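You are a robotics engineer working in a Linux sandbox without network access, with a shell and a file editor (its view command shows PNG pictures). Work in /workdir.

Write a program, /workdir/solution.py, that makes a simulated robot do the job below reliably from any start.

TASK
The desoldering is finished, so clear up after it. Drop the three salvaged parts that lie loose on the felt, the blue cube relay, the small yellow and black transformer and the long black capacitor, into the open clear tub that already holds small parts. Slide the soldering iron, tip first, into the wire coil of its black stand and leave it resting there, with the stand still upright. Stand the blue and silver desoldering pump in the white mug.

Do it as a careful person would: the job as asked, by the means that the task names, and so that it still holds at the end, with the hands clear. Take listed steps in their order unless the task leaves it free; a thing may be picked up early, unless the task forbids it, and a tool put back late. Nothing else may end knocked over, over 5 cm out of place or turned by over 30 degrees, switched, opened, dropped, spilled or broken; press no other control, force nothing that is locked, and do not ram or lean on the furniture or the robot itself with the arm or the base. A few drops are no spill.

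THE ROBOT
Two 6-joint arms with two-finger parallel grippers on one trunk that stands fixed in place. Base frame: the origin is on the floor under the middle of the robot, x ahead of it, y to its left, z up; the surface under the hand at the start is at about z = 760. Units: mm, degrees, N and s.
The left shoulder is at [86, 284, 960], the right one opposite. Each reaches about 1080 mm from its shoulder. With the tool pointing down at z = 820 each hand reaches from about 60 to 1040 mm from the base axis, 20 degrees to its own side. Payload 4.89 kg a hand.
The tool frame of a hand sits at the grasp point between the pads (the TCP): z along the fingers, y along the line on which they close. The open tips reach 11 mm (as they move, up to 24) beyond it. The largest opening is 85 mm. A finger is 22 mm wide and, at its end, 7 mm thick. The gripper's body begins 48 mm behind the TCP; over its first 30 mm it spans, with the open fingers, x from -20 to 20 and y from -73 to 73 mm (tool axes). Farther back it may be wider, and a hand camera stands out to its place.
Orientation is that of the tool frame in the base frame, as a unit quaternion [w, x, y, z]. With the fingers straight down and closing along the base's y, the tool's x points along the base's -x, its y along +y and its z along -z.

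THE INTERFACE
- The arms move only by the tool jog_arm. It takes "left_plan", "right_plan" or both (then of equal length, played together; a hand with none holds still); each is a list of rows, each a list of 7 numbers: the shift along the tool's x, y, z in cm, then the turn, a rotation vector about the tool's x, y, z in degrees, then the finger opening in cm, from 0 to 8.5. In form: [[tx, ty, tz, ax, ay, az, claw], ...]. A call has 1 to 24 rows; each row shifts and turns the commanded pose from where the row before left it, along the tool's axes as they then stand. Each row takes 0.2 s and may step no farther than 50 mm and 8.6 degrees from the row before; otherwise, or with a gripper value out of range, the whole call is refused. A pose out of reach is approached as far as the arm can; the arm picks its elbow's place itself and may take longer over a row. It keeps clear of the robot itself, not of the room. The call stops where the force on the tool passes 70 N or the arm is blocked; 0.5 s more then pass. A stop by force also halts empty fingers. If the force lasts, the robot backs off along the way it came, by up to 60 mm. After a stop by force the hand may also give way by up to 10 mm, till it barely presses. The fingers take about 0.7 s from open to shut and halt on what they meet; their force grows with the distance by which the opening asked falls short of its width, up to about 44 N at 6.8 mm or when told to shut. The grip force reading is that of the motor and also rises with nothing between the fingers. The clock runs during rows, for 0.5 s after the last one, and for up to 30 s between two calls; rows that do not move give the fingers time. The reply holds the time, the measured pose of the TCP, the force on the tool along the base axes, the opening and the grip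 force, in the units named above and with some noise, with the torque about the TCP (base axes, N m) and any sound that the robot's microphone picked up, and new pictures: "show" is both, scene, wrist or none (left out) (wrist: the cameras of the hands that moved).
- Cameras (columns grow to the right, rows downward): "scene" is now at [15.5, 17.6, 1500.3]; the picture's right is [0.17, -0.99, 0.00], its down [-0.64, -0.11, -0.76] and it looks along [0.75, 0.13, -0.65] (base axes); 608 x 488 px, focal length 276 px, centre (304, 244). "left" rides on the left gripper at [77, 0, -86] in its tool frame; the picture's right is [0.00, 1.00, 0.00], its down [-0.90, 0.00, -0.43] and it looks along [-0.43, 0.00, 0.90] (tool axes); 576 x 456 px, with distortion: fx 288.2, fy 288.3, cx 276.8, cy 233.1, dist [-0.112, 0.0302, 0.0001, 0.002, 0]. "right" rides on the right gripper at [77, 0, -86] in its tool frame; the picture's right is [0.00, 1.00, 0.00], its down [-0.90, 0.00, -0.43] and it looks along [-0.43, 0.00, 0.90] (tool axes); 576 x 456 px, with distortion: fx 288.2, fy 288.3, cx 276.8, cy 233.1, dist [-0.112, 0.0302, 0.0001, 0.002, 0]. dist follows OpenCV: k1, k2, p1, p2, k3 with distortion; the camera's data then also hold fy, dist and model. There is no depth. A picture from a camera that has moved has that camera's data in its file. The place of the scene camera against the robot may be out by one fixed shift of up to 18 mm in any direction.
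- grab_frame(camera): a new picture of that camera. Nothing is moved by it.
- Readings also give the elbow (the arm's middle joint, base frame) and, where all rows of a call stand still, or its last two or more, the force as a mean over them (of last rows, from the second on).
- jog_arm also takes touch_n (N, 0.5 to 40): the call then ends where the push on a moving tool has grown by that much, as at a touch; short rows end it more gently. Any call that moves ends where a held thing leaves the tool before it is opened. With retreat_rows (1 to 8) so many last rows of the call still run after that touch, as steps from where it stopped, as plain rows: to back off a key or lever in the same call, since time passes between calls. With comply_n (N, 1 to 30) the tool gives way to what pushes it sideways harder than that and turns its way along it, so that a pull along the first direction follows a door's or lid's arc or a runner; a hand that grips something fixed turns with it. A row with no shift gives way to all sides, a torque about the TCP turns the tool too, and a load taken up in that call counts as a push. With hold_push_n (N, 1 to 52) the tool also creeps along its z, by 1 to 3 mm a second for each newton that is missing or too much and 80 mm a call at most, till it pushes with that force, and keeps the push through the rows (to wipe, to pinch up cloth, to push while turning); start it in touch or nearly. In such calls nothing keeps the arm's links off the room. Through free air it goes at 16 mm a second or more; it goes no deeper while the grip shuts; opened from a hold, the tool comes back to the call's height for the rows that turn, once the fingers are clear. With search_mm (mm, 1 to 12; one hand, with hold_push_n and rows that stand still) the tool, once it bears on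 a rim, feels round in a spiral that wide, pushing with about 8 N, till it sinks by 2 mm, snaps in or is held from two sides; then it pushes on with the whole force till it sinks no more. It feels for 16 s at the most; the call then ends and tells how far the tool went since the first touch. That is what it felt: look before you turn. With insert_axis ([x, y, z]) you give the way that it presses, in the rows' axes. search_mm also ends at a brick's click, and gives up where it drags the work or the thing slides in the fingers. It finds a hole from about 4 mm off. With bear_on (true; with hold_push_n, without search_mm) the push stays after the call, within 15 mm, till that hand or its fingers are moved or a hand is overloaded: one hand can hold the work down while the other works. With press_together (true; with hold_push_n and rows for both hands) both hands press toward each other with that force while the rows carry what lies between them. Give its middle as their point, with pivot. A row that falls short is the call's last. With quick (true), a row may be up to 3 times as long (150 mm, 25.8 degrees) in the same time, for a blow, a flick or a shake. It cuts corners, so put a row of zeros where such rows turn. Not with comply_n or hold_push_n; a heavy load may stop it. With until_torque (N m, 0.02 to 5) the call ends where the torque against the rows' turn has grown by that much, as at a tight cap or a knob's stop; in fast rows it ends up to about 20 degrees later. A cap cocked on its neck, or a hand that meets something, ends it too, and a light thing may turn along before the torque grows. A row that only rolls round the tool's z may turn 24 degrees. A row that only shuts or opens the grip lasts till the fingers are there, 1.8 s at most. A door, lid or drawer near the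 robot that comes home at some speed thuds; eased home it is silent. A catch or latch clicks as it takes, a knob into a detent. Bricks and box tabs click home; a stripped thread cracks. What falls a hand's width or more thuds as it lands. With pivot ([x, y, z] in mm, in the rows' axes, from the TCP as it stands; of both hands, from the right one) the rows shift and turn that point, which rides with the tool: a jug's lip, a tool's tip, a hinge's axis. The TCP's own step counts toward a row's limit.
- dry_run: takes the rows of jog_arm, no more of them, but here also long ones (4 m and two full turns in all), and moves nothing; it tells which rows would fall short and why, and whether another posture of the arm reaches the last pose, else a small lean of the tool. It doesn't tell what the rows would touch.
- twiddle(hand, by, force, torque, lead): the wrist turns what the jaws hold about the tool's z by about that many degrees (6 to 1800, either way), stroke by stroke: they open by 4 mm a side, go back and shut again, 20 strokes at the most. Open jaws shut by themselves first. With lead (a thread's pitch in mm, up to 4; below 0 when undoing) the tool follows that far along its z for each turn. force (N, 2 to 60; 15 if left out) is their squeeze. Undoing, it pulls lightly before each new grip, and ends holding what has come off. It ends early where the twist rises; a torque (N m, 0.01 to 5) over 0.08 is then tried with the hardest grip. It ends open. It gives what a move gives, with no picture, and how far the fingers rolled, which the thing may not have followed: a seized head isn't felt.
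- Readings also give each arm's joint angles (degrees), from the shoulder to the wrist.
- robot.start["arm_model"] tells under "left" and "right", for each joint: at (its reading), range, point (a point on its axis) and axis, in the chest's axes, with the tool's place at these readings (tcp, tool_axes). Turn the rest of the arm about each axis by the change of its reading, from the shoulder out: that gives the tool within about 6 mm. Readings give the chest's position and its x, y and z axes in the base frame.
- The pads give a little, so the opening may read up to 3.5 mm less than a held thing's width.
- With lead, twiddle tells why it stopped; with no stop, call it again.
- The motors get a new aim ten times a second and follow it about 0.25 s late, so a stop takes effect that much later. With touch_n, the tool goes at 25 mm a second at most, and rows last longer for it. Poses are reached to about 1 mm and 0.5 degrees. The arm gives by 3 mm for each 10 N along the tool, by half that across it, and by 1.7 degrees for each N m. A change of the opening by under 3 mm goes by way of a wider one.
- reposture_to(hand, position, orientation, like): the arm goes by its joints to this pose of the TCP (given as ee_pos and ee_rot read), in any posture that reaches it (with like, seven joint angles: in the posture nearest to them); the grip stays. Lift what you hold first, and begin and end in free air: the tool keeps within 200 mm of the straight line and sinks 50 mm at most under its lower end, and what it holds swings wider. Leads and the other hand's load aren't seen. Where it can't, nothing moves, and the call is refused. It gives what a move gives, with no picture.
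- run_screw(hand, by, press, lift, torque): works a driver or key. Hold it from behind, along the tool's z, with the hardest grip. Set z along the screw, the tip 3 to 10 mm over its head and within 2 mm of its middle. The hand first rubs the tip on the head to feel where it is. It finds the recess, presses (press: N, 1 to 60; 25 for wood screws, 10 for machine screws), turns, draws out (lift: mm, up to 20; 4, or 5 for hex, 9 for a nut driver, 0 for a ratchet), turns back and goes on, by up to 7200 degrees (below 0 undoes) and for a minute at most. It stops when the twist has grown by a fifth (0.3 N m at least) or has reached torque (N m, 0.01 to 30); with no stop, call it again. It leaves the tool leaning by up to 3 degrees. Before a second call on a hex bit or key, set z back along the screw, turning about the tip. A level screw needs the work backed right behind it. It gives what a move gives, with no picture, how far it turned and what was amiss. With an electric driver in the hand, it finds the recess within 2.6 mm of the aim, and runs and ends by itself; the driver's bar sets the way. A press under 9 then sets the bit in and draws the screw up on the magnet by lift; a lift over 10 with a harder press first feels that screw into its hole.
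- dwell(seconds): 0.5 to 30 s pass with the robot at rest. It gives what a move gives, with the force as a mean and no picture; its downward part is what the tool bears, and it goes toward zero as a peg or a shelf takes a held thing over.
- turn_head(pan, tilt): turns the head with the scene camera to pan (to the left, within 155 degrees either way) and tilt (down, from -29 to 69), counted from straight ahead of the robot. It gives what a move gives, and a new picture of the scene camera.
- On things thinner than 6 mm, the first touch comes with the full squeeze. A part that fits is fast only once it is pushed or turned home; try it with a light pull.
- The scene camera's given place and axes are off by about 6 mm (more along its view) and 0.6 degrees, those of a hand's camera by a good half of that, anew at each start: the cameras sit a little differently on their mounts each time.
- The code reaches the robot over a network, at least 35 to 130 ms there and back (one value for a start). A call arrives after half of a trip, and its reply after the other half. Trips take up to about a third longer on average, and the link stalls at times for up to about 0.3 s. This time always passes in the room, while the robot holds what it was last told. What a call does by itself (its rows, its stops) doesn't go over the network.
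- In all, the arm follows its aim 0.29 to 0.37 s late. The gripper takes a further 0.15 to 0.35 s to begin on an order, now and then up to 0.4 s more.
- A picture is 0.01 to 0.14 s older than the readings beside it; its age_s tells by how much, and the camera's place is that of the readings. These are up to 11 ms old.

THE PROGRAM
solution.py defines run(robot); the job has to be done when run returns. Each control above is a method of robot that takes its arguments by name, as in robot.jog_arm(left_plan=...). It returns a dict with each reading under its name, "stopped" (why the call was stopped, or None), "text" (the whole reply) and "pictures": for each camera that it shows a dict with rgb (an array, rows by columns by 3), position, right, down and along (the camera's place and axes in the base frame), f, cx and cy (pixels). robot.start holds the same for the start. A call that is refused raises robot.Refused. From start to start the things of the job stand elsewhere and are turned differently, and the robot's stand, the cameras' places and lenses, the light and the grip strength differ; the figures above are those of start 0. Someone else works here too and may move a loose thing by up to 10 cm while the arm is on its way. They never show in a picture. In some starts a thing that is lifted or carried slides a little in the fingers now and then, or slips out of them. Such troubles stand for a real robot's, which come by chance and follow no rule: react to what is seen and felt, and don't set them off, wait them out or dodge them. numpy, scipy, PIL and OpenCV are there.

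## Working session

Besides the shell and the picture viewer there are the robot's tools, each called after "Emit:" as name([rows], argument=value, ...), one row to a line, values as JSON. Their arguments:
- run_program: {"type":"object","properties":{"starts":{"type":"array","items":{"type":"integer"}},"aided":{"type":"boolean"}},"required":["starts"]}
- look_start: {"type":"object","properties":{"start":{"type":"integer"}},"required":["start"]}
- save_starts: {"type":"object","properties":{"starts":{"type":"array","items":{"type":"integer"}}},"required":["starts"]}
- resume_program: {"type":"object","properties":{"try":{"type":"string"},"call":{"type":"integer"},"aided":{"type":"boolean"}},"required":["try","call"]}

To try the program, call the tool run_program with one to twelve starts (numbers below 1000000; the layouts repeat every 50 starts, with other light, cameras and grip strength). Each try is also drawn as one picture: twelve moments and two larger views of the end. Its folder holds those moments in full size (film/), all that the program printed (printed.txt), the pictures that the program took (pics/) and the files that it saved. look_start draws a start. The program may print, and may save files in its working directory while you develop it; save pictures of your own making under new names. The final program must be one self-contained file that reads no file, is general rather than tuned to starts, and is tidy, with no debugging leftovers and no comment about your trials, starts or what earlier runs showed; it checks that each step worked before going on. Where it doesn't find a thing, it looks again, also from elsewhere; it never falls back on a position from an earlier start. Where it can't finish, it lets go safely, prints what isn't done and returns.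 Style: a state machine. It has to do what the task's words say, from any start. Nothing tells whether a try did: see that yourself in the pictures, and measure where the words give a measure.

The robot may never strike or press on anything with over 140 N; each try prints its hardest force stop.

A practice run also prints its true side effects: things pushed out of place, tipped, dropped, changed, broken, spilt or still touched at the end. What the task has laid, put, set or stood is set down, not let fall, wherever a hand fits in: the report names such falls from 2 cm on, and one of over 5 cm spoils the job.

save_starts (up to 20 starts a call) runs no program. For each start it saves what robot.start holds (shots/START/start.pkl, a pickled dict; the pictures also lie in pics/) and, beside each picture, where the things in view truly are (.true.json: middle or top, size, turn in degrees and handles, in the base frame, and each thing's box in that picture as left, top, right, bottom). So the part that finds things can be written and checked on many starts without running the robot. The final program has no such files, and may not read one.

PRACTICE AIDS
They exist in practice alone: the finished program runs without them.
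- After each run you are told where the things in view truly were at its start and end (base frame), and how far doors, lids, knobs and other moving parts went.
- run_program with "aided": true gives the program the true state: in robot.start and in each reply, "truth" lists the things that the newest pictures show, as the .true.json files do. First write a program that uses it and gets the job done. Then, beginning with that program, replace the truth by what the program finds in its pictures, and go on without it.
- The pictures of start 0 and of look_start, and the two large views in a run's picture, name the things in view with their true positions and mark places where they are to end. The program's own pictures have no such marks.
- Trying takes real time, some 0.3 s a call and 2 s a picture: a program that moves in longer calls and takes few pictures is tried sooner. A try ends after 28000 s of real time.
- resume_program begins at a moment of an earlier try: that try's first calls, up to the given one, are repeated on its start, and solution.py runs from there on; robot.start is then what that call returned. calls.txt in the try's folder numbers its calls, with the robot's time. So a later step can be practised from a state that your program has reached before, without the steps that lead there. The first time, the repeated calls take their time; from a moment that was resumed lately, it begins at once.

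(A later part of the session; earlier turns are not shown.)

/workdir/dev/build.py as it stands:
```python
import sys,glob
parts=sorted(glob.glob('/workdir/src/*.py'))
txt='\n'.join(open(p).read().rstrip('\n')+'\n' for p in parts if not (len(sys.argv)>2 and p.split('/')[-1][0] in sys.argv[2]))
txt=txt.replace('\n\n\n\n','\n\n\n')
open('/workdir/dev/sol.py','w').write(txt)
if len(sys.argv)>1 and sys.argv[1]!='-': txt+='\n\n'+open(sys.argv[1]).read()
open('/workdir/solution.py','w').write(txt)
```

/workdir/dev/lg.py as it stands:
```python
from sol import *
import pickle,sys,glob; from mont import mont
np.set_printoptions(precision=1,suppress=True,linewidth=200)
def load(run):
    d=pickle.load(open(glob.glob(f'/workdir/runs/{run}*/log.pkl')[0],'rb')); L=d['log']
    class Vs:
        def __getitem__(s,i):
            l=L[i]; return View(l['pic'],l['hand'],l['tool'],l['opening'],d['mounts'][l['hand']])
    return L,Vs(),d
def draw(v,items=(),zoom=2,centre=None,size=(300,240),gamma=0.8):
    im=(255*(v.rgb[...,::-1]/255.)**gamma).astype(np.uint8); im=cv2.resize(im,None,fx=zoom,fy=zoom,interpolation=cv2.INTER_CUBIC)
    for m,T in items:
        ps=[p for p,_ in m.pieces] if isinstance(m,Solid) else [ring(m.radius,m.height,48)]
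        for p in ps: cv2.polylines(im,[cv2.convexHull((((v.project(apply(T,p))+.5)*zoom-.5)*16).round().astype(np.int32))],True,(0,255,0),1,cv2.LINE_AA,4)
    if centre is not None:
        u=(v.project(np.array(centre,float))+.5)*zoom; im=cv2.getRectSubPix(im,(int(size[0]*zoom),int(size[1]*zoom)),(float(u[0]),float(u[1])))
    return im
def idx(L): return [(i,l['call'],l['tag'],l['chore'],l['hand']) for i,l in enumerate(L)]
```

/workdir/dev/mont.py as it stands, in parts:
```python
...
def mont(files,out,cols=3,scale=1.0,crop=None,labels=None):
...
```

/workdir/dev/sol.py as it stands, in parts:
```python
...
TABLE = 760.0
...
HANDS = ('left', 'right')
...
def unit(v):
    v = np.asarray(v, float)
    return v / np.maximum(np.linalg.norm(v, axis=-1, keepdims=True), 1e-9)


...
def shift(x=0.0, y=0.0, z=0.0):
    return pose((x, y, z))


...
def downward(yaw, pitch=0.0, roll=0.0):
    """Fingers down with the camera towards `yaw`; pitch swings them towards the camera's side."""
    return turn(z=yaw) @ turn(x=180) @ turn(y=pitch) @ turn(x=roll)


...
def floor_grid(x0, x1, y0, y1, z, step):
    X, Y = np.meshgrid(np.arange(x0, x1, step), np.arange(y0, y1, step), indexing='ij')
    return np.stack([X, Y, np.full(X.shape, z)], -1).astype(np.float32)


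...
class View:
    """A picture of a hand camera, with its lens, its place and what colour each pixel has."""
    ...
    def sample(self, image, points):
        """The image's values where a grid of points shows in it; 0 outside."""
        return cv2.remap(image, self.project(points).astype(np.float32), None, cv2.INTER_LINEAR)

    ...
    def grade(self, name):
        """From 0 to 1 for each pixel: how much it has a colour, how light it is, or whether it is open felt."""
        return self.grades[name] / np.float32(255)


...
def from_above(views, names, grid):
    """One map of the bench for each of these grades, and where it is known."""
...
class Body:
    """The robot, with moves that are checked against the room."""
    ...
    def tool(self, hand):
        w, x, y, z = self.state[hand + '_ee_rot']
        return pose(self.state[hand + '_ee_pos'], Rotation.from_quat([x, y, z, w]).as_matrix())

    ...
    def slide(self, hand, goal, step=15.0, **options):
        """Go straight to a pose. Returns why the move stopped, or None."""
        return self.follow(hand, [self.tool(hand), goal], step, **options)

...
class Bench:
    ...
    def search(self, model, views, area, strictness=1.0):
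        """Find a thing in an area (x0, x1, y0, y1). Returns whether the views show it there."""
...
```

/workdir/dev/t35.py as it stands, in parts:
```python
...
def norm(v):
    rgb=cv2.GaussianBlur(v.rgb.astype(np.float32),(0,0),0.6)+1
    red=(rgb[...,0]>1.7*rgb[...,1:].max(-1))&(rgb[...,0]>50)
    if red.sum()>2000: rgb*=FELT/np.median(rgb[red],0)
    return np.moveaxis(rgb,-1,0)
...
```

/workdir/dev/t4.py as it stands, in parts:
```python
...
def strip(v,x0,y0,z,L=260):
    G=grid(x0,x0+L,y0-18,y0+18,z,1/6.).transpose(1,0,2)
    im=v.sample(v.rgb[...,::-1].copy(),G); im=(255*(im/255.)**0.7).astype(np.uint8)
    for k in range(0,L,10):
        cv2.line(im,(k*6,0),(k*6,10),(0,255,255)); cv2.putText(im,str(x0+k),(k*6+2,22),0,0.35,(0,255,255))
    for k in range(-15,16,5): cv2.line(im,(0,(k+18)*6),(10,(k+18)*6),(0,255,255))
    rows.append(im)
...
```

```bash
cd /workdir && cat > dev/t63.py <<'E'
from lg import *
for run in sys.argv[1:]:
    L,V,d=load(run); print(run); seen=[]
    for l in L:
        for t in l['truth'] or []:
            if t['name'] in ('solder chip',):
                x=(t['name'],*np.round(t.get('centre') or t.get('top')).astype(int).tolist())
                if all(x[0]!=y[0] or np.hypot(x[1]-y[1],x[2]-y[2])>3 for y in seen): seen.append(x); print('  ',l['call'],l['tag'],l['chore'],x,t.get('size'))
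E
cd dev && python t63.py 059_start355 059_start356 059_start357 058_start85; python - <<'E'
from lg import *
ims=[];lab=[]
for run,calls,p in (('059_start355',(173,176,191,192,195),(600,10,760)),('059_start356',(183,186,202,203,206),(630,140,760))):
    L,V,d=load(run)
    for i,l in enumerate(L):
        if l['chore']=='pump' and l['tag'] in('approach','relocate'):
            v=V[i]; g=floor_grid(p[0]-150,p[0]+150,p[1]-110,p[1]+110,TABLE+1,0.55)
            ims.append(v.sample(v.rgb[...,::-1].copy(),g)[::-1,::-1].copy()); lab.append(run[-3:]+f" c{l['call']}")
mont(ims,'../view/a.png',3,labels=lab)
E
```

```text
059_start355
   51 grasp relay ('solder chip', 503, 51, 761) [4.0, 2.0, 1.0]
   51 grasp relay ('solder chip', 678, 32, 761) [3.0, 2.0, 1.0]
   53 grasp relay ('solder chip', 621, -47, 761) [5.0, 2.0, 1.0]
   53 grasp relay ('solder chip', 510, 3, 761) [3.0, 2.0, 1.0]
   78 grasp transformer ('solder chip', 611, 167, 761) [3.0, 2.0, 1.0]
   78 grasp transformer ('solder chip', 602, 176, 761) [3.0, 2.0, 1.0]
   78 grasp transformer ('solder chip', 548, 139, 761) [4.0, 2.0, 1.0]
   102 grasp capacitor ('solder chip', 537, 297, 761) [4.0, 2.0, 1.0]
   104 grasp capacitor ('solder chip', 497, -7, 761) [3.0, 2.0, 1.0]
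   104 grasp capacitor ('solder chip', 524, -14, 761) [3.0, 2.0, 1.0]
   132 grasp iron ('solder chip', 653, -151, 761) [3.0, 2.0, 1.0]
   132 grasp iron ('solder chip', 616, -410, 761) [4.0, 2.0, 1.0]
059_start356
   80 grasp transformer ('solder chip', 602, 276, 761) [3.0, 2.0, 1.0]
   80 grasp transformer ('solder chip', 548, 239, 761) [4.0, 2.0, 1.0]
   105 grasp capacitor ('solder chip', 537, 397, 761) [4.0, 2.0, 1.0]
   107 grasp capacitor ('solder chip', 503, 151, 761) [4.0, 2.0, 1.0]
   107 grasp capacitor ('solder chip', 510, 103, 761) [3.0, 2.0, 1.0]
   107 grasp capacitor ('solder chip', 497, 93, 761) [3.0, 2.0, 1.0]
   107 grasp capacitor ('solder chip', 524, 86, 761) [3.0, 2.0, 1.0]
   186 grasp pump ('solder chip', 621, 53, 761) [5.0, 2.0, 1.0]
   188 grasp pump ('solder chip', 617, 238, 761) [3.0, 2.0, 1.0]
   188 grasp pump ('solder chip', 611, 267, 761) [3.0, 2.0, 1.0]
059_start357
   53 grasp relay ('solder chip', 537, 347, 761) [4.0, 2.0, 1.0]
   53 grasp relay ('solder chip', 632, 346, 761) [4.0, 2.0, 1.0]
   77 grasp transformer ('solder chip', 611, 217, 761) [3.0, 2.0, 1.0]
   77 grasp transformer ('solder chip', 602, 226, 761) [3.0, 2.0, 1.0]
   77 grasp transformer ('solder chip', 548, 189, 761) [4.0, 2.0, 1.0]
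   103 grasp capacitor ('solder chip', 503, 101, 761) [4.0, 2.0, 1.0]
   103 grasp capacitor ('solder chip', 497, 43, 761) [3.0, 2.0, 1.0]
   103 grasp capacitor ('solder chip', 524, 36, 761) [3.0, 2.0, 1.0]
   176 grasp pump ('solder chip', 621, 3, 761) [5.0, 2.0, 1.0]
   176 grasp pump ('solder chip', 616, 187, 761) [3.0, 2.0, 1.0]
058_start85
   51 grasp relay ('solder chip', 498, 139, 761) [4.0, 2.0, 1.0]
   51 grasp relay ('solder chip', 552, 176, 761) [3.0, 2.0, 1.0]
   53 grasp relay ('solder chip', 453, 51, 761) [4.0, 2.0, 1.0]
   53 grasp relay ('solder chip', 447, -7, 761) [3.0, 2.0, 1.0]
   53 grasp relay ('solder chip', 561, 167, 761) [3.0, 2.0, 1.0]
   103 grasp capacitor ('solder chip', 487, 297, 761) [4.0, 2.0, 1.0]
   105 grasp capacitor ('solder chip', 474, -14, 761) [3.0, 2.0, 1.0]
   131 grasp iron ('solder chip', 566, -410, 761) [4.0, 2.0, 1.0]
   131 grasp iron ('solder chip', 603, -151, 761) [3.0, 2.0, 1.0]
   181 grasp pump ('solder chip', 571, -47, 761) [5.0, 2.0, 1.0]
```

View /workdir/view/a.png

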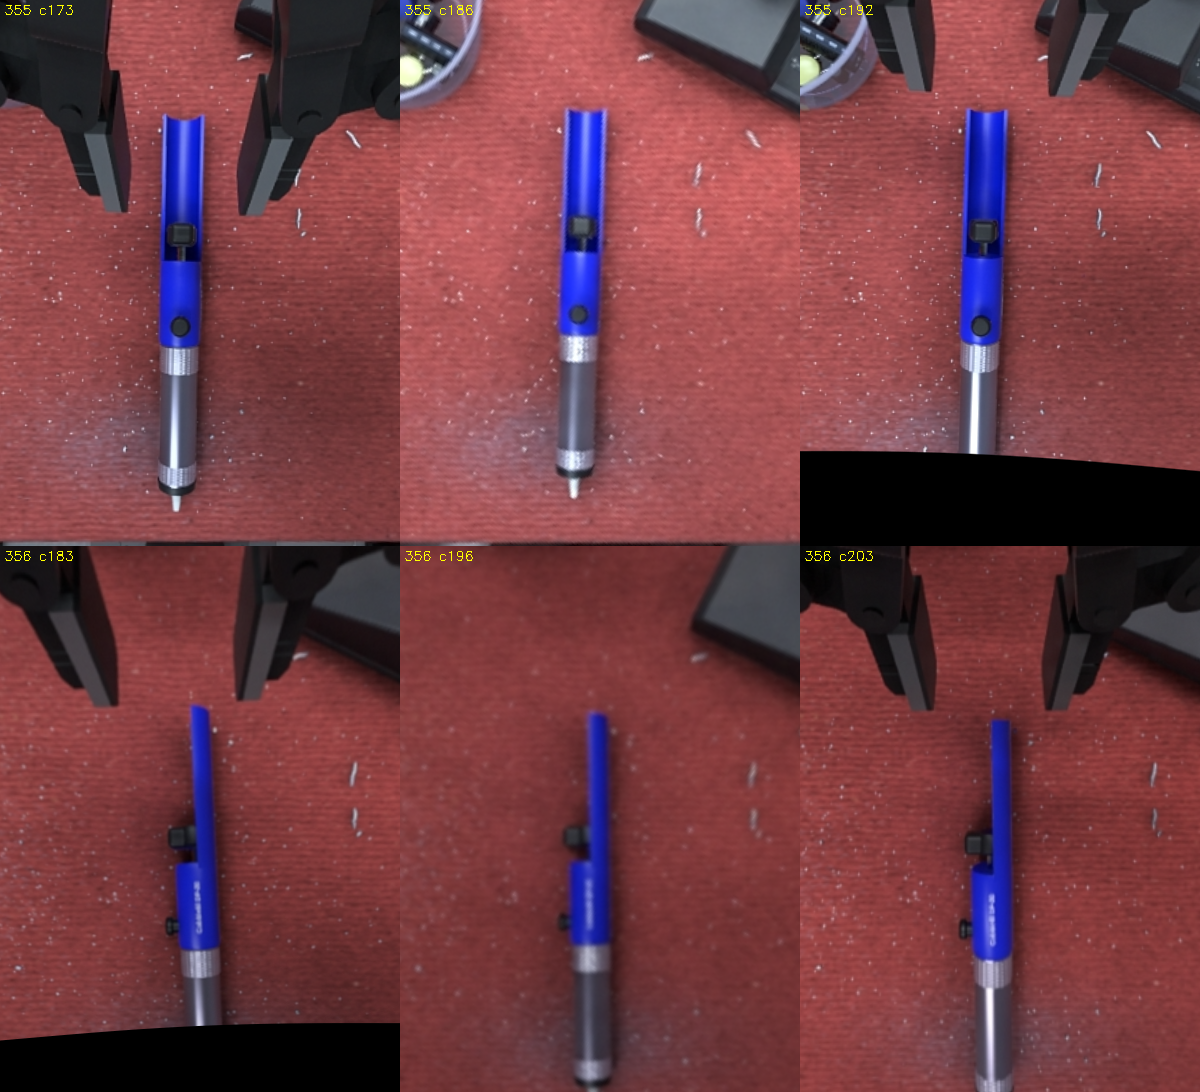

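```bash
cd /workdir/dev && python - <<'E'
from lg import *
ims=[];lab=[]
for run,p in (('059_start355',(678,32,760)),('059_start356',(678,132,760))):
    L,V,d=load(run); c=[]
    for i,l in enumerate(L):
        if l['call']>(172 if run[-1]=='5' else 182):
            v=V[i]
            if v.sample(v.seen,np.float32([[p]]))[0,0]>.9 : c.append((i,np.linalg.norm(v.eye-p)))
    print([(L[i]['call'],L[i]['tag'],round(dd)) for i,dd in c])
    c=[x for x in c if x[1]<480]
    for i,dd in (c[:5]+c[-3:] if len(c)>8 else c):
        v=V[i]; g=floor_grid(p[0]-45,p[0]+45,p[1]-45,p[1]+45,TABLE+1,0.3)
        ims.append(v.sample(v.rgb[...,::-1].copy(),g)[::-1,::-1].copy()); lab.append(run[-3:]+f" c{L[i]['call']} {L[i]['tag']}")
mont(ims,'../view/a.png',4,labels=lab)
E
grep -A8 "c193\] GRASP" ../runs/059_start355/trace.txt | cut -c1-150;  grep -A8 "c204\] GRASP" ../runs/059_start356/trace.txt | cut -c1-150
```

```text
[(173, 'approach', 226), (176, 'grasp', 194), (186, 'relocate', 366), (188, 'overlook', 365), (192, 'approach', 219), (195, 'grasp', 171), (197, 'grasp', 147), (209, 'align', 474), (216, 'verify', 474), (223, 'inspect', 468), (228, 'finish', 765), (230, 'finish', 620)]
[(183, 'approach', 220), (186, 'grasp', 175), (188, 'grasp', 151), (196, 'relocate', 368), (199, 'overlook', 375), (203, 'approach', 217), (206, 'grasp', 172), (208, 'grasp', 150), (218, 'align', 379), (221, 'align', 379), (228, 'verify', 379), (232, 'inspect', 440), (234, 'inspect', 388)]
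[ 621|419.4|c193] GRASP pump
[ 624|420.9|c195]   track pump 0.83 err [0.8 0.4 0.5 0.1] tilt 0
[ 626|420.9|c196]   jog right [662.5  17.2 788.4] F [0.1 0.5 0. ] w 36.6 
[ 626|423.3|c197]   track pump 0.82 err [0.9 0.4 0.5 0.1] tilt 0
[ 628|426.1|c199]   set_claw right 0 -> 21.7
[ 631|428.3|c200] CARRY pump
[ 639|436.6|c203]   carry seat [952.   94.4 949.3] z [ 8.7 -0.  -5. ]
[ 639|436.6|c203] ALIGN pump
[ 639|436.6|c203]   gaze left False False
[ 782|515.4|c204] GRASP pump
[ 784|517.0|c206]   track pump 0.64 err [ 0.8  0.5  0.5 -0.7] tilt 90
[ 785|517.0|c207]   jog left [663.8 144.1 789.4] F [0.5 0.1 0.6] w 36.5 
[ 786|519.7|c208]   track pump 0.62 err [ 0.9  0.5  0.5 -0.7] tilt 90
[ 788|522.8|c210]   set_claw left 0 -> 8.6
[ 791|525.3|c211] CARRY pump
[ 799|535.1|c215]   carry seat [842.1 210.4 953.7] z [ 3.7  6.4 -6.7]
[ 799|535.1|c215] ALIGN pump
[ 799|535.1|c215]   gaze right False False
```

View /workdir/view/a.png

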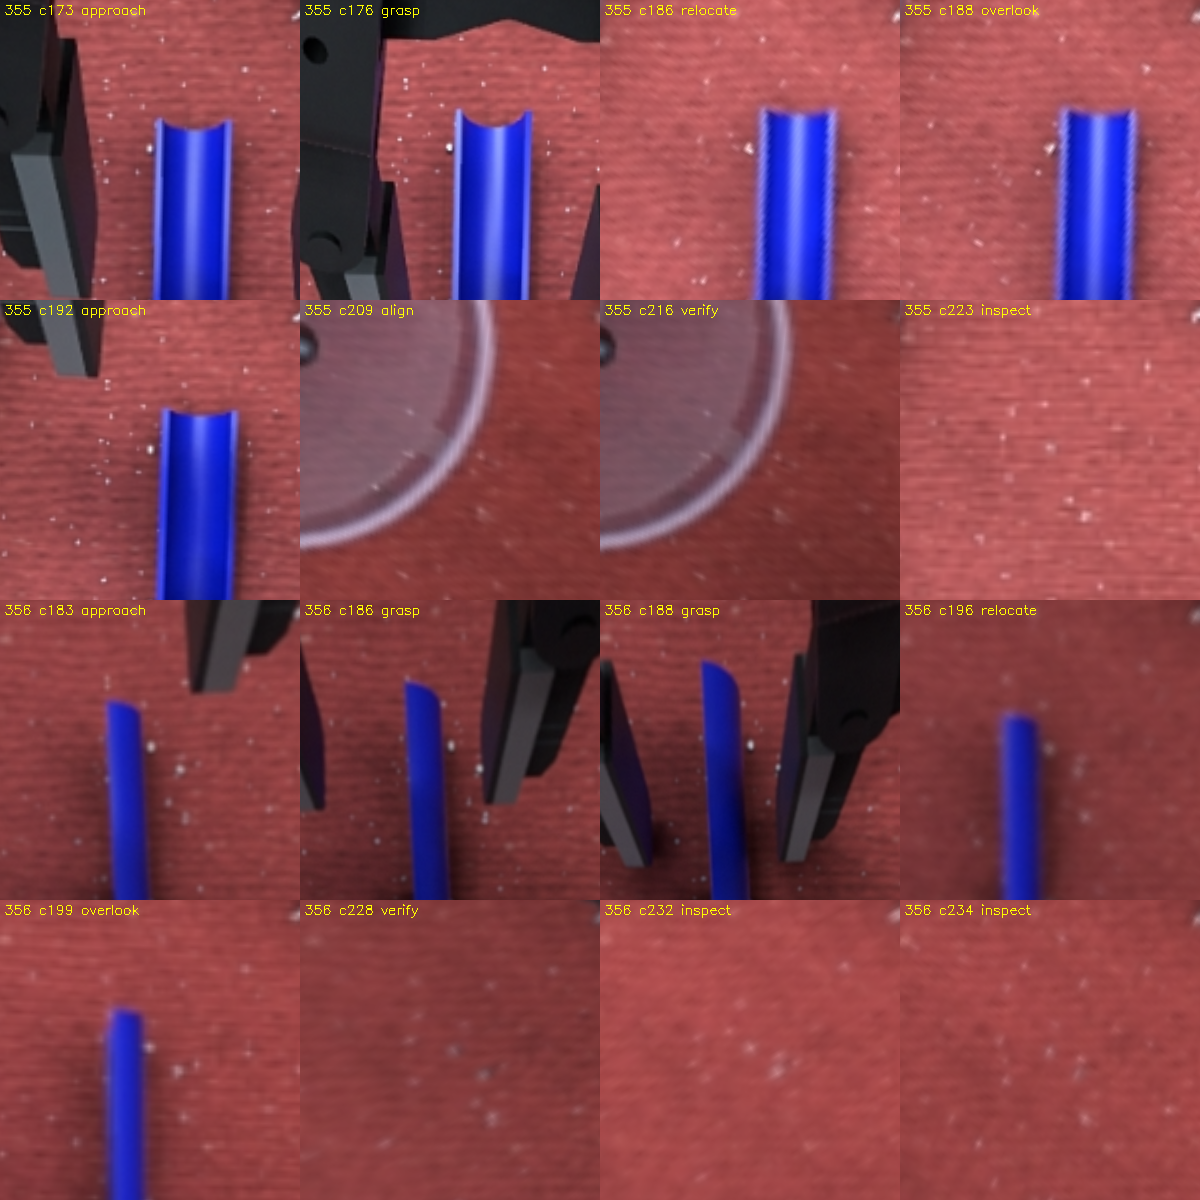

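```bash
cd /workdir && grep -l "chip of solder" -r shots start0 2>/dev/null | head -3; cd dev; python - <<'E'
from lg import *
import glob
# all solder chips / slugs in the bench frame of layout 5 (speaker at 661,477)
S={}
for f in sorted(glob.glob('/workdir/runs/05[789]*/log.pkl')):
    d=pickle.load(open(f,'rb')); sp=None
    for l in d['log']:
        for t in l['truth'] or []:
            if t['name']=='black speaker cabinet' and abs(t['yaw']+90)<5: sp=np.array(t['centre'][:2])
    if sp is None: continue
    for l in d['log']:
        for t in l['truth'] or []:
            if 'solder' in t['name'] and ('chip' in t['name'] or 'slug' in t['name']):
                p=np.array(t['centre'][:2])-sp+(661,477); k=next((k for k in S if k[0]==t['name'] and np.hypot(k[1]-p[0],k[2]-p[1])<3),(t['name'],*p.round().astype(int).tolist()))
                S.setdefault(k,set()).add(f.split('/')[-2][-3:])
for k in sorted(S): print(k,len(S[k]),sorted(S[k]) if len(S[k])<3 else '')
ims=[];lab=[]
for run,calls,p in (('059_start355',(104,173,186,223),(540,21,760)),('059_start356',(107,183,196,234),(540,131,760))):
    L,V,d=load(run)
    for i,l in enumerate(L):
        if l['call'] in calls:
            v=V[i]; g=floor_grid(p[0]-90,p[0]+90,p[1]-60,p[1]+60,TABLE+1,0.36)
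            ims.append(v.sample(v.rgb[...,::-1].copy(),g)[::-1,::-1].copy()); lab.append(run[-3:]+f" c{l['call']}")
mont(ims,'../view/a.png',4,labels=lab)
E
```

```text
('solder chip', 477, 365) 1 ['350']
('solder chip', 480, 372) 1 ['350']
('solder chip', 497, -8) 18 
('solder chip', 503, 50) 18 
('solder chip', 510, 3) 5 
('solder chip', 524, -15) 18 
('solder chip', 537, 296) 14 
('solder chip', 548, 138) 18 
('solder chip', 602, 176) 13 
('solder chip', 611, 167) 10 
('solder chip', 616, -410) 5 
('solder chip', 617, 137) 6 
('solder chip', 621, -48) 17 
('solder chip', 632, 296) 4 
('solder chip', 653, -151) 5 
('solder chip', 678, 32) 3 
('solder slug', 630, -46) 24 
('solder slug', 654, -45) 24 
('solder slug', 673, -76) 24 
('solder slug', 708, -11) 1 ['283']
('solder slug', 712, -14) 1 ['283']
('solder slug', 718, -16) 24 
```

View /workdir/view/a.png

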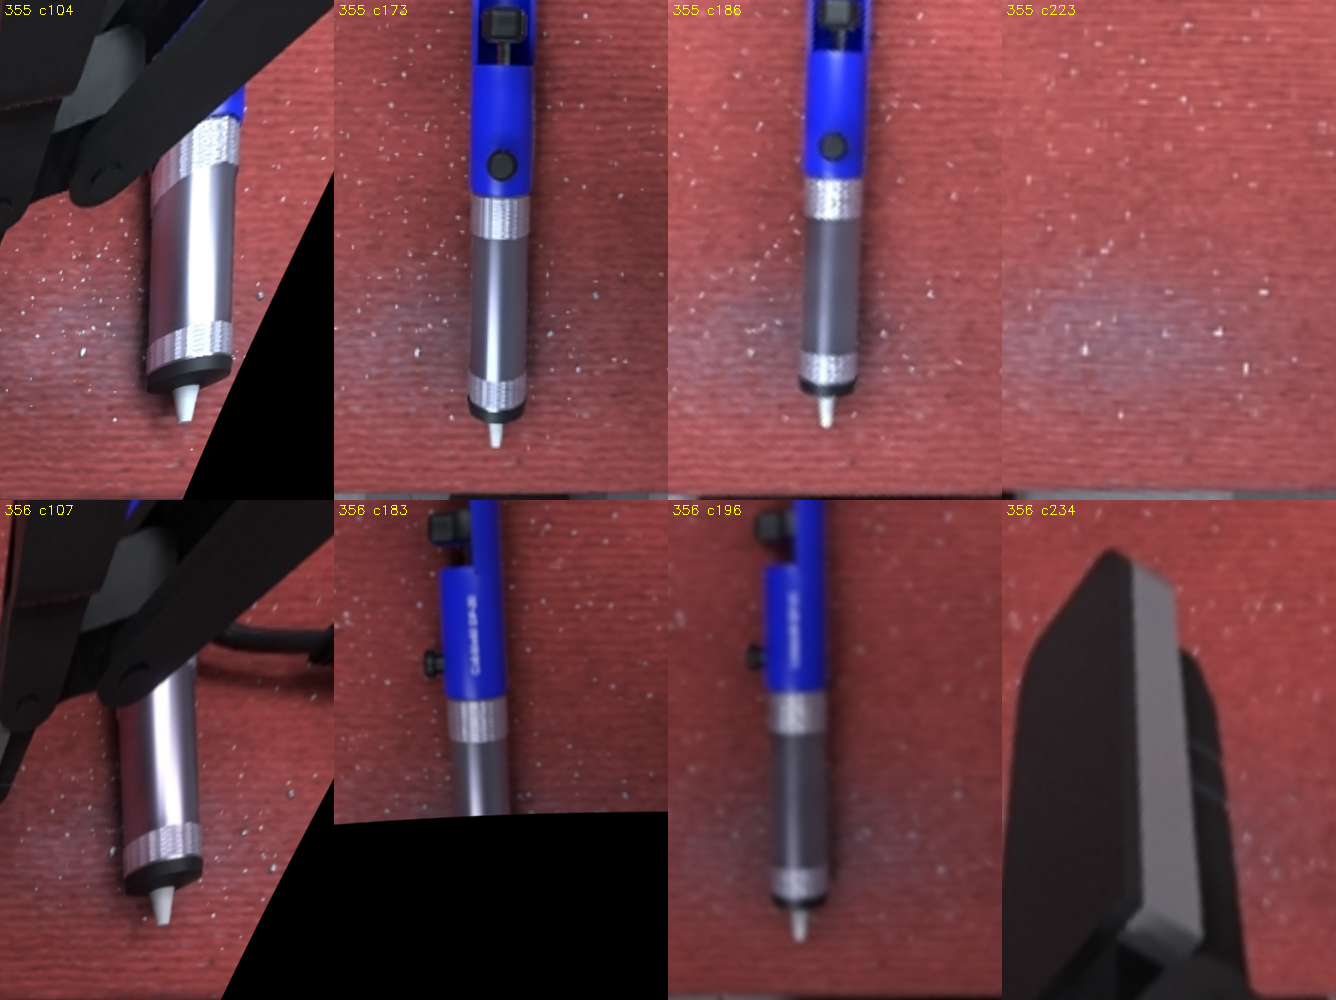

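```bash
cd /workdir && cat dev/x.sh; cat > dev/x6.py <<'E'
def run(robot):
    import pickle
    class R:
        start=dict(robot.start,pictures={h:robot.grab_frame(camera=h)['pictures'][h] for h in HANDS})
        jog_arm=robot.jog_arm; grab_frame=robot.grab_frame
    b=Body(R); h='right'; seen=set(); pics=[]
    T0=b.tool(h)
    for x,y in ((640,20),(570,20),(500,20),(500,-60),(570,-60),(570,90),(500,90)):
        b.slide(h,shift(x,y,850)@downward(180),20)
        o=robot.grab_frame(camera=h); pics.append((o['pictures'][h],b.tool(h)))
        for t in o.get('truth') or []:
            if 'chip' in t['name'] or 'slug' in t['name']: seen.add((t['name'],*[round(v) for v in t['centre']]))
    print(sorted(seen)); pickle.dump(pics,open('scan.pkl','wb'))
    b.slide(h,T0,20)
E
python dev/build.py dev/x6.py && python -c "import solution" && echo ok
```

```text
#!/bin/bash
# x.sh file : build experiment
cd /workdir; cat dev/xb.py $1 > dev/_x.py; python dev/build.py dev/_x.py
ok
```

Emit:
resume_program(try="059_start355", call=186, aided=true)

```text
start 355: the program ran to its end; ended at 419 s after 17 calls; force stops 0; side effects: none; picture: runs/060_start355/film.png
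truly, at the start (base frame, mm): small yellow transformer middle [620.0, 130.0, 768.0], turned -90.0 degrees; clear parts tub middle [731.0, 116.0, 788.0], turned -176.0 degrees; blue relay middle [575.0, -35.0, 767.0], turned 74.0 degrees; long black capacitor middle [520.0, 120.0, 766.0], turned -90.0 degrees; soldering iron middle [570.0, -268.0, 771.0], turned 163.0 degrees; iron stand coil top [746.0, -77.0, 803.0], turned -117.0 degrees; blue desoldering pump middle [579.0, 21.0, 770.0], turned -1.0 degrees; mug middle [917.0, 102.0, 807.0], turned 154.0 degrees; soldering iron stand middle [749.0, -92.0, 818.0], turned -117.0 degrees; soldering iron heat dial middle [516.0, -251.0, 780.0], turned to 150.0 degrees (shut 0.0, open 250.0); black speaker cabinet middle [661.0, 477.0, 945.0], turned -90.0 degrees; desoldering pump release button middle [574.0, 21.0, 784.0], slid to -0.0 (shut 0.0, open 3.0); brass wool middle [765.0, -250.0, 781.0], slid to -0.0 (shut 0.0, open 14.0); desoldering pump plunger middle [615.0, 20.0, 774.0], slid to 45.0 (shut 0.0, open 48.0); brass wool tip cleaner middle [765.0, -250.0, 775.0], turned -90.0 degrees; rosin lump middle [618.0, 250.0, 764.0], turned -90.0 degrees
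truly, at the end (base frame, mm): small yellow transformer middle [730.0, 130.0, 771.0], turned -66.0 degrees; clear parts tub middle [731.0, 116.0, 788.0], turned -176.0 degrees; blue relay middle [748.0, 116.0, 775.0], turned -163.0 degrees; long black capacitor middle [724.0, 95.0, 777.0], turned 159.0 degrees; soldering iron middle [814.0, -112.0, 894.0], turned -27.0 degrees; iron stand coil top [746.0, -77.0, 803.0], turned -117.0 degrees; blue desoldering pump middle [584.0, 19.0, 770.0], turned -3.0 degrees; mug middle [917.0, 102.0, 807.0], turned 154.0 degrees; soldering iron stand middle [750.0, -93.0, 818.0], turned -117.0 degrees; desoldering pump release button middle [579.0, 20.0, 784.0], slid to -0.0 (shut 0.0, open 3.0); desoldering pump plunger middle [620.0, 18.0, 774.0], slid to 45.0 (shut 0.0, open 48.0); dark green capacitor middle [708.0, 95.0, 770.0], turned -176.0 degrees; pale yellow disc capacitor middle [709.0, 110.0, 776.0], turned -157.0 degrees; dark purple capacitor middle [730.0, 107.0, 770.0], turned -126.0 degrees; red film capacitor middle [702.0, 125.0, 767.0], turned -106.0 degrees; black capacitor middle [756.0, 101.0, 770.0], turned -51.0 degrees
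truly, parts that move: soldering iron heat dial turns from 0 (shut) to 250 (open) degrees: 150 at the start, 150 to 150 on the way, 150 at the end; desoldering pump release button slides from 0 (shut) to 3 (open) mm: -0 at the start, -0 to -0 on the way, -0 at the end; brass wool slides from 0 (shut) to 14 (open) mm: -0 at the start, -0 to -0 on the way, -0 at the end; desoldering pump plunger slides from 0 (shut) to 48 (open) mm: 45 at the start, 45 to 45 on the way, 45 at the end; tweezers leg turns from 0 (shut) to 5 (open) degrees: -0 at the start, -0 to -0 on the way, -0 at the end; left bench drawer slides from 0 (shut) to 320 (open) mm: 92 at the start, 92 to 92 on the way, 92 at the end
[('eight-pin chip', 711, 136, 766), ('solder chip', 503, 51, 761), ('solder slug', 630, -45, 761), ('solder slug', 654, -44, 761), ('solder slug', 673, -75, 761), ('solder slug', 718, -15, 761)]
```

```bash
cd /workdir; grep -n "" runs/059_start355/calls.txt | sed -n '200,231p' | cut -d: -f2 | tr '\n' ';' | sed 's/jog_arm/j/g; s/grab_frame/G/g'; echo; sed -n '/c200\] CARRY/,$p' runs/059_start355/trace.txt | cut -c1-170
```

```text
200 428.3 s j;201 430.3 s j;202 435.4 s j;203 436.6 s j;204 449.8 s j;205 452.5 s j;206 456.4 s j;207 460.1 s j;208 460.2 s G;209 460.3 s G;210 463.4 s j;211 468.1 s j;212 471.8 s j;213 473.4 s j;214 475.1 s j;215 475.1 s G;216 475.3 s G;217 481.9 s j;218 486.3 s j;219 488.0 s j;220 489.5 s j;221 493.8 s j;222 495.2 s j;223 495.3 s G;224 502.9 s j;225 502.9 s G;226 510.5 s j;227 513.2 s j;228 513.3 s G;229 516.7 s j;230 516.8 s G;231 522.0 s j;
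[ 631|428.3|c200] CARRY pump
[ 639|436.6|c203]   carry seat [952.   94.4 949.3] z [ 8.7 -0.  -5. ]
[ 639|436.6|c203] ALIGN pump
[ 639|436.6|c203]   gaze left False False
[ 673|460.1|c207]   gaze left True [-86.3 210.2 249.2]
[ 678|460.1|c209]   measure_hold tip [167.7   0.   75.7] axis [-18.5] err [ 0.3  0.3 -0.4 -1.1] tilt 79
[ 678|460.1|c209]   find mug 0.58 [933.  95.   0.] err [-1.1  1.3 -0. ] tilt 0
[ 681|463.4|c210] LOWER pump
[ 685|463.4|c211]   jog right [952.3  95.4 964.2] F [-0.4  0.  -1.1] w 21.7 
[ 688|468.1|c212]   jog right [953.7  94.2 949.8] F [-0.7  0.   0.6] w 21.7 stopped in row 16 (right hand): the force on the tool changed by as much as was asked; the com
[ 688|471.8|c212] RELEASE pump
[ 691|475.1|c214] VERIFY pump
[ 693|475.1|c216]   find mug 0.62 [932.  95.   0.] err [-2.1  1.3 -0. ] tilt 0
[ 698|475.1|c216]   fit_free pump 0.90 moved [8.1 4.4] elev 54 err [-0.6 -0.2 -0.2 -0.5] tilt 58
[ 698|475.1|c216]   resting True
[ 698|475.1|c216] INSPECT pump
[ 711|495.2|c222]   gaze right True [  5.4 -44.6 399.1]
[ 712|495.2|c223]   track stand 0.86 err [ 0.1 -0.1 -0.2] tilt 0
[ 714|495.2|c223]   fit_free iron 0.88 moved [1.3 0.2] elev 50 err [-0.7  0.  -0.5 -0.6] tilt 52
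[ 714|495.2|c223]   resting True
[ 719|502.9|c224]   gaze right True [-84.6  17.5 319.3]
[ 720|502.9|c225]   find mug 0.62 [933.  94.   0.] err [-1.1  0.3 -0. ] tilt 0
[ 723|502.9|c225]   fit_free pump 0.96 moved [3.3 1.9] elev 56 err [ 0.4  0.5  0.4 -1.2] tilt 58
[ 723|502.9|c225]   resting True
[ 723|502.9|c225] FINISH pump
[ 729|513.2|c227]   gaze right True [-30.8 -48.9 484.4]
[ 732|516.7|c229]   gaze right True [-62.9  31.2 482.5]
[ 736|522.0|c231] W census
[ 736|522.0|c231] END
```

Emit:
resume_program(try="059_start355", call=231, aided=true)

```text
start 355: the program ran to its end; ended at 542 s after 19 calls; force stops 0; side effects: none; picture: runs/061_start355/film.png
truly, at the start (base frame, mm): small yellow transformer middle [620.0, 130.0, 768.0], turned -90.0 degrees; clear parts tub middle [731.0, 116.0, 788.0], turned -176.0 degrees; blue relay middle [575.0, -35.0, 767.0], turned 74.0 degrees; long black capacitor middle [520.0, 120.0, 766.0], turned -90.0 degrees; soldering iron middle [570.0, -268.0, 771.0], turned 163.0 degrees; iron stand coil top [746.0, -77.0, 803.0], turned -117.0 degrees; blue desoldering pump middle [579.0, 21.0, 770.0], turned -1.0 degrees; mug middle [917.0, 102.0, 807.0], turned 154.0 degrees; soldering iron stand middle [749.0, -92.0, 818.0], turned -117.0 degrees; soldering iron heat dial middle [516.0, -251.0, 780.0], turned to 150.0 degrees (shut 0.0, open 250.0); black speaker cabinet middle [661.0, 477.0, 945.0], turned -90.0 degrees; desoldering pump release button middle [574.0, 21.0, 784.0], slid to -0.0 (shut 0.0, open 3.0); brass wool middle [765.0, -250.0, 781.0], slid to -0.0 (shut 0.0, open 14.0); desoldering pump plunger middle [615.0, 20.0, 774.0], slid to 45.0 (shut 0.0, open 48.0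); brass wool tip cleaner middle [765.0, -250.0, 775.0], turned -90.0 degrees; rosin lump middle [618.0, 250.0, 764.0], turned -90.0 degrees
truly, at the end (base frame, mm): small yellow transformer middle [730.0, 130.0, 771.0], turned -66.0 degrees; clear parts tub middle [731.0, 116.0, 788.0], turned -176.0 degrees; blue relay middle [748.0, 116.0, 775.0], turned -163.0 degrees; long black capacitor middle [724.0, 95.0, 777.0], turned 159.0 degrees; soldering iron middle [814.0, -112.0, 894.0], turned -27.0 degrees; iron stand coil top [746.0, -77.0, 803.0], turned -117.0 degrees; blue desoldering pump middle [957.0, 96.0, 856.0], turned 7.0 degrees; mug middle [917.0, 102.0, 807.0], turned 154.0 degrees; soldering iron stand middle [750.0, -93.0, 818.0], turned -117.0 degrees; black speaker cabinet middle [661.0, 477.0, 945.0], turned -90.0 degrees
truly, parts that move: soldering iron heat dial turns from 0 (shut) to 250 (open) degrees: 150 at the start, 150 to 150 on the way, 150 at the end; desoldering pump release button slides from 0 (shut) to 3 (open) mm: -0 at the start, -0 to -0 on the way, -0 at the end; brass wool slides from 0 (shut) to 14 (open) mm: -0 at the start, -0 to -0 on the way, -0 at the end; desoldering pump plunger slides from 0 (shut) to 48 (open) mm: 45 at the start, 45 to 45 on the way, 45 at the end; tweezers leg turns from 0 (shut) to 5 (open) degrees: -0 at the start, -0 to -0 on the way, -0 at the end
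[('eight-pin chip', 711, 136, 766), ('eight-pin chip', 721, 145, 766), ('solder chip', 503, 51, 761), ('solder chip', 510, 3, 761), ('solder chip', 548, 139, 761), ('solder slug', 630, -45, 761), ('solder slug', 654, -44, 761), ('solder slug', 673, -75, 761), ('solder slug', 718, -15, 761)]
```

```bash
cd /workdir/dev && python - <<'E'
from lg import *
L,V,d=load('059_start355')
g=floor_grid(450,730,-90,110,TABLE+1,0.42)
def ortho(vs):
    for v in vs:
        for k in range(3): v.grades['c%d'%k]=v.rgb[...,k]
    m,_=from_above(vs,['c2','c1','c0'],g); return (m*255).astype(np.uint8)[::-1,::-1].copy()
a=ortho([V[i] for i,l in enumerate(L) if l['call']==223])
P=pickle.load(open('../runs/061_start355/scan.pkl','rb'))
b=ortho([View(p,'right',T,85,d['mounts']['right']) for p,T in P[:3]])
L2,V2,d2=load('059_start357'); g=g+np.float32((0,50,0))
c=ortho([V2[i] for i,l in enumerate(L2) if l['tag']=='inspect'][:1])
mont([a,b,c],'../view/a.png',3,labels=['orig end','replay end','357 end'])
E
```

```text
(no output)
```

View /workdir/view/a.png

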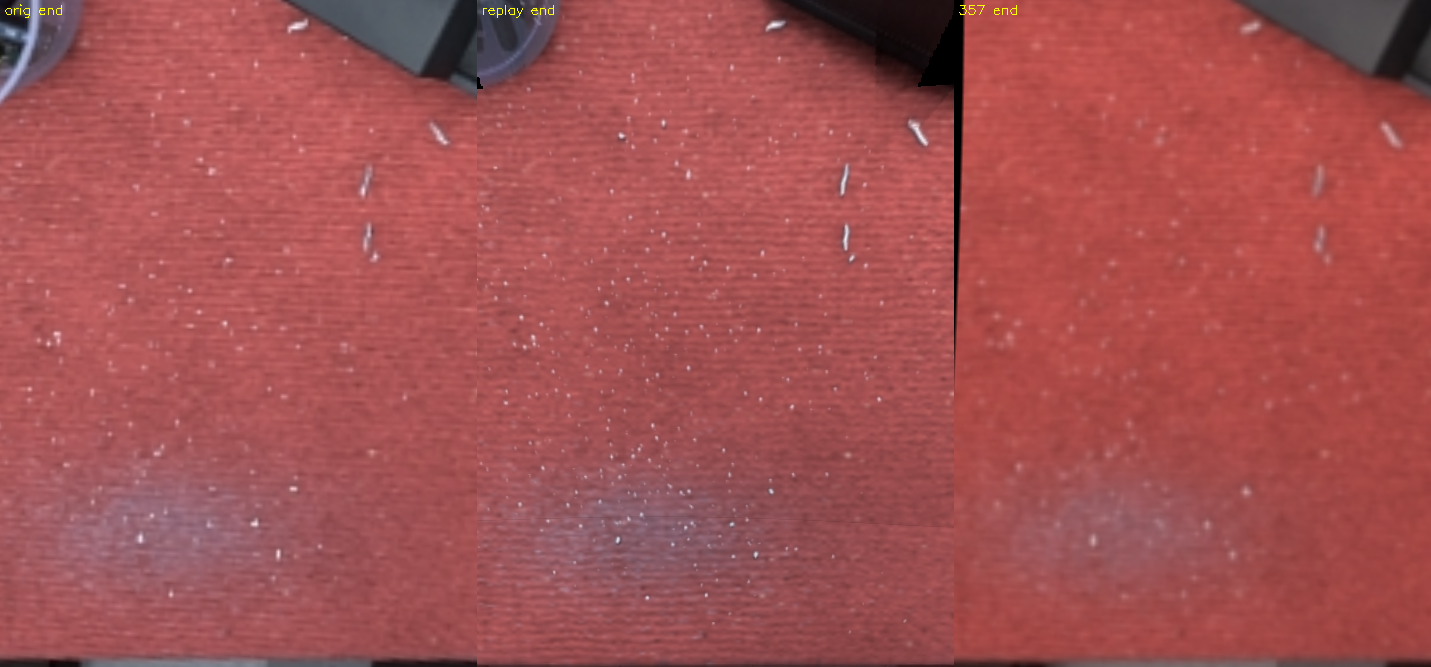

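```bash
cd /workdir/dev && python - <<'E'
from lg import *
chips=[(616,-410),(653,-151),(621,-48),(678,32),(548,138),(617,137),(606,171),(537,296),(632,296),(478,368)]
rows=[]
for run,dy,cut_ in (('059_start355',0,165),('059_start356',100,175)):
    L,V,d=load(run); Vs=[V[i] for i in range(len(L))]
    for phase in (0,1):
        row=[]
        for x,y in chips:
            p=np.float32((x,y+dy,761)); g=floor_grid(x-16,x+16,y+dy-16,y+dy+16,761,0.25)
            c=[(np.linalg.norm(v.eye-p)/max(unit(v.eye-p)[2],.1),l['call'],v) for l,v in zip(L,Vs) if (l['call']<45 if phase==0 else l['call']>cut_) and v.sample(v.seen*v.grade('felt'),g).mean()>.6]
            im=np.zeros((128,128,3),np.uint8)
            if c:
                _,call,v=min(c,key=lambda a:a[0]); im=v.sample(v.rgb[...,::-1].copy(),g)[::-1,::-1].copy()
                im=cv2.normalize(im[...,0],None,0,255,cv2.NORM_MINMAX); im=cv2.cvtColor(im,cv2.COLOR_GRAY2BGR); cv2.putText(im,f'c{call}',(2,12),0,.4,(0,255,255))
            row.append(cv2.copyMakeBorder(im,1,1,1,1,0,value=(0,0,255)))
        rows.append(np.hstack(row))
cv2.imwrite('../view/a.png',np.vstack(rows))
E
```

```text
(no output)
```

View /workdir/view/a.png

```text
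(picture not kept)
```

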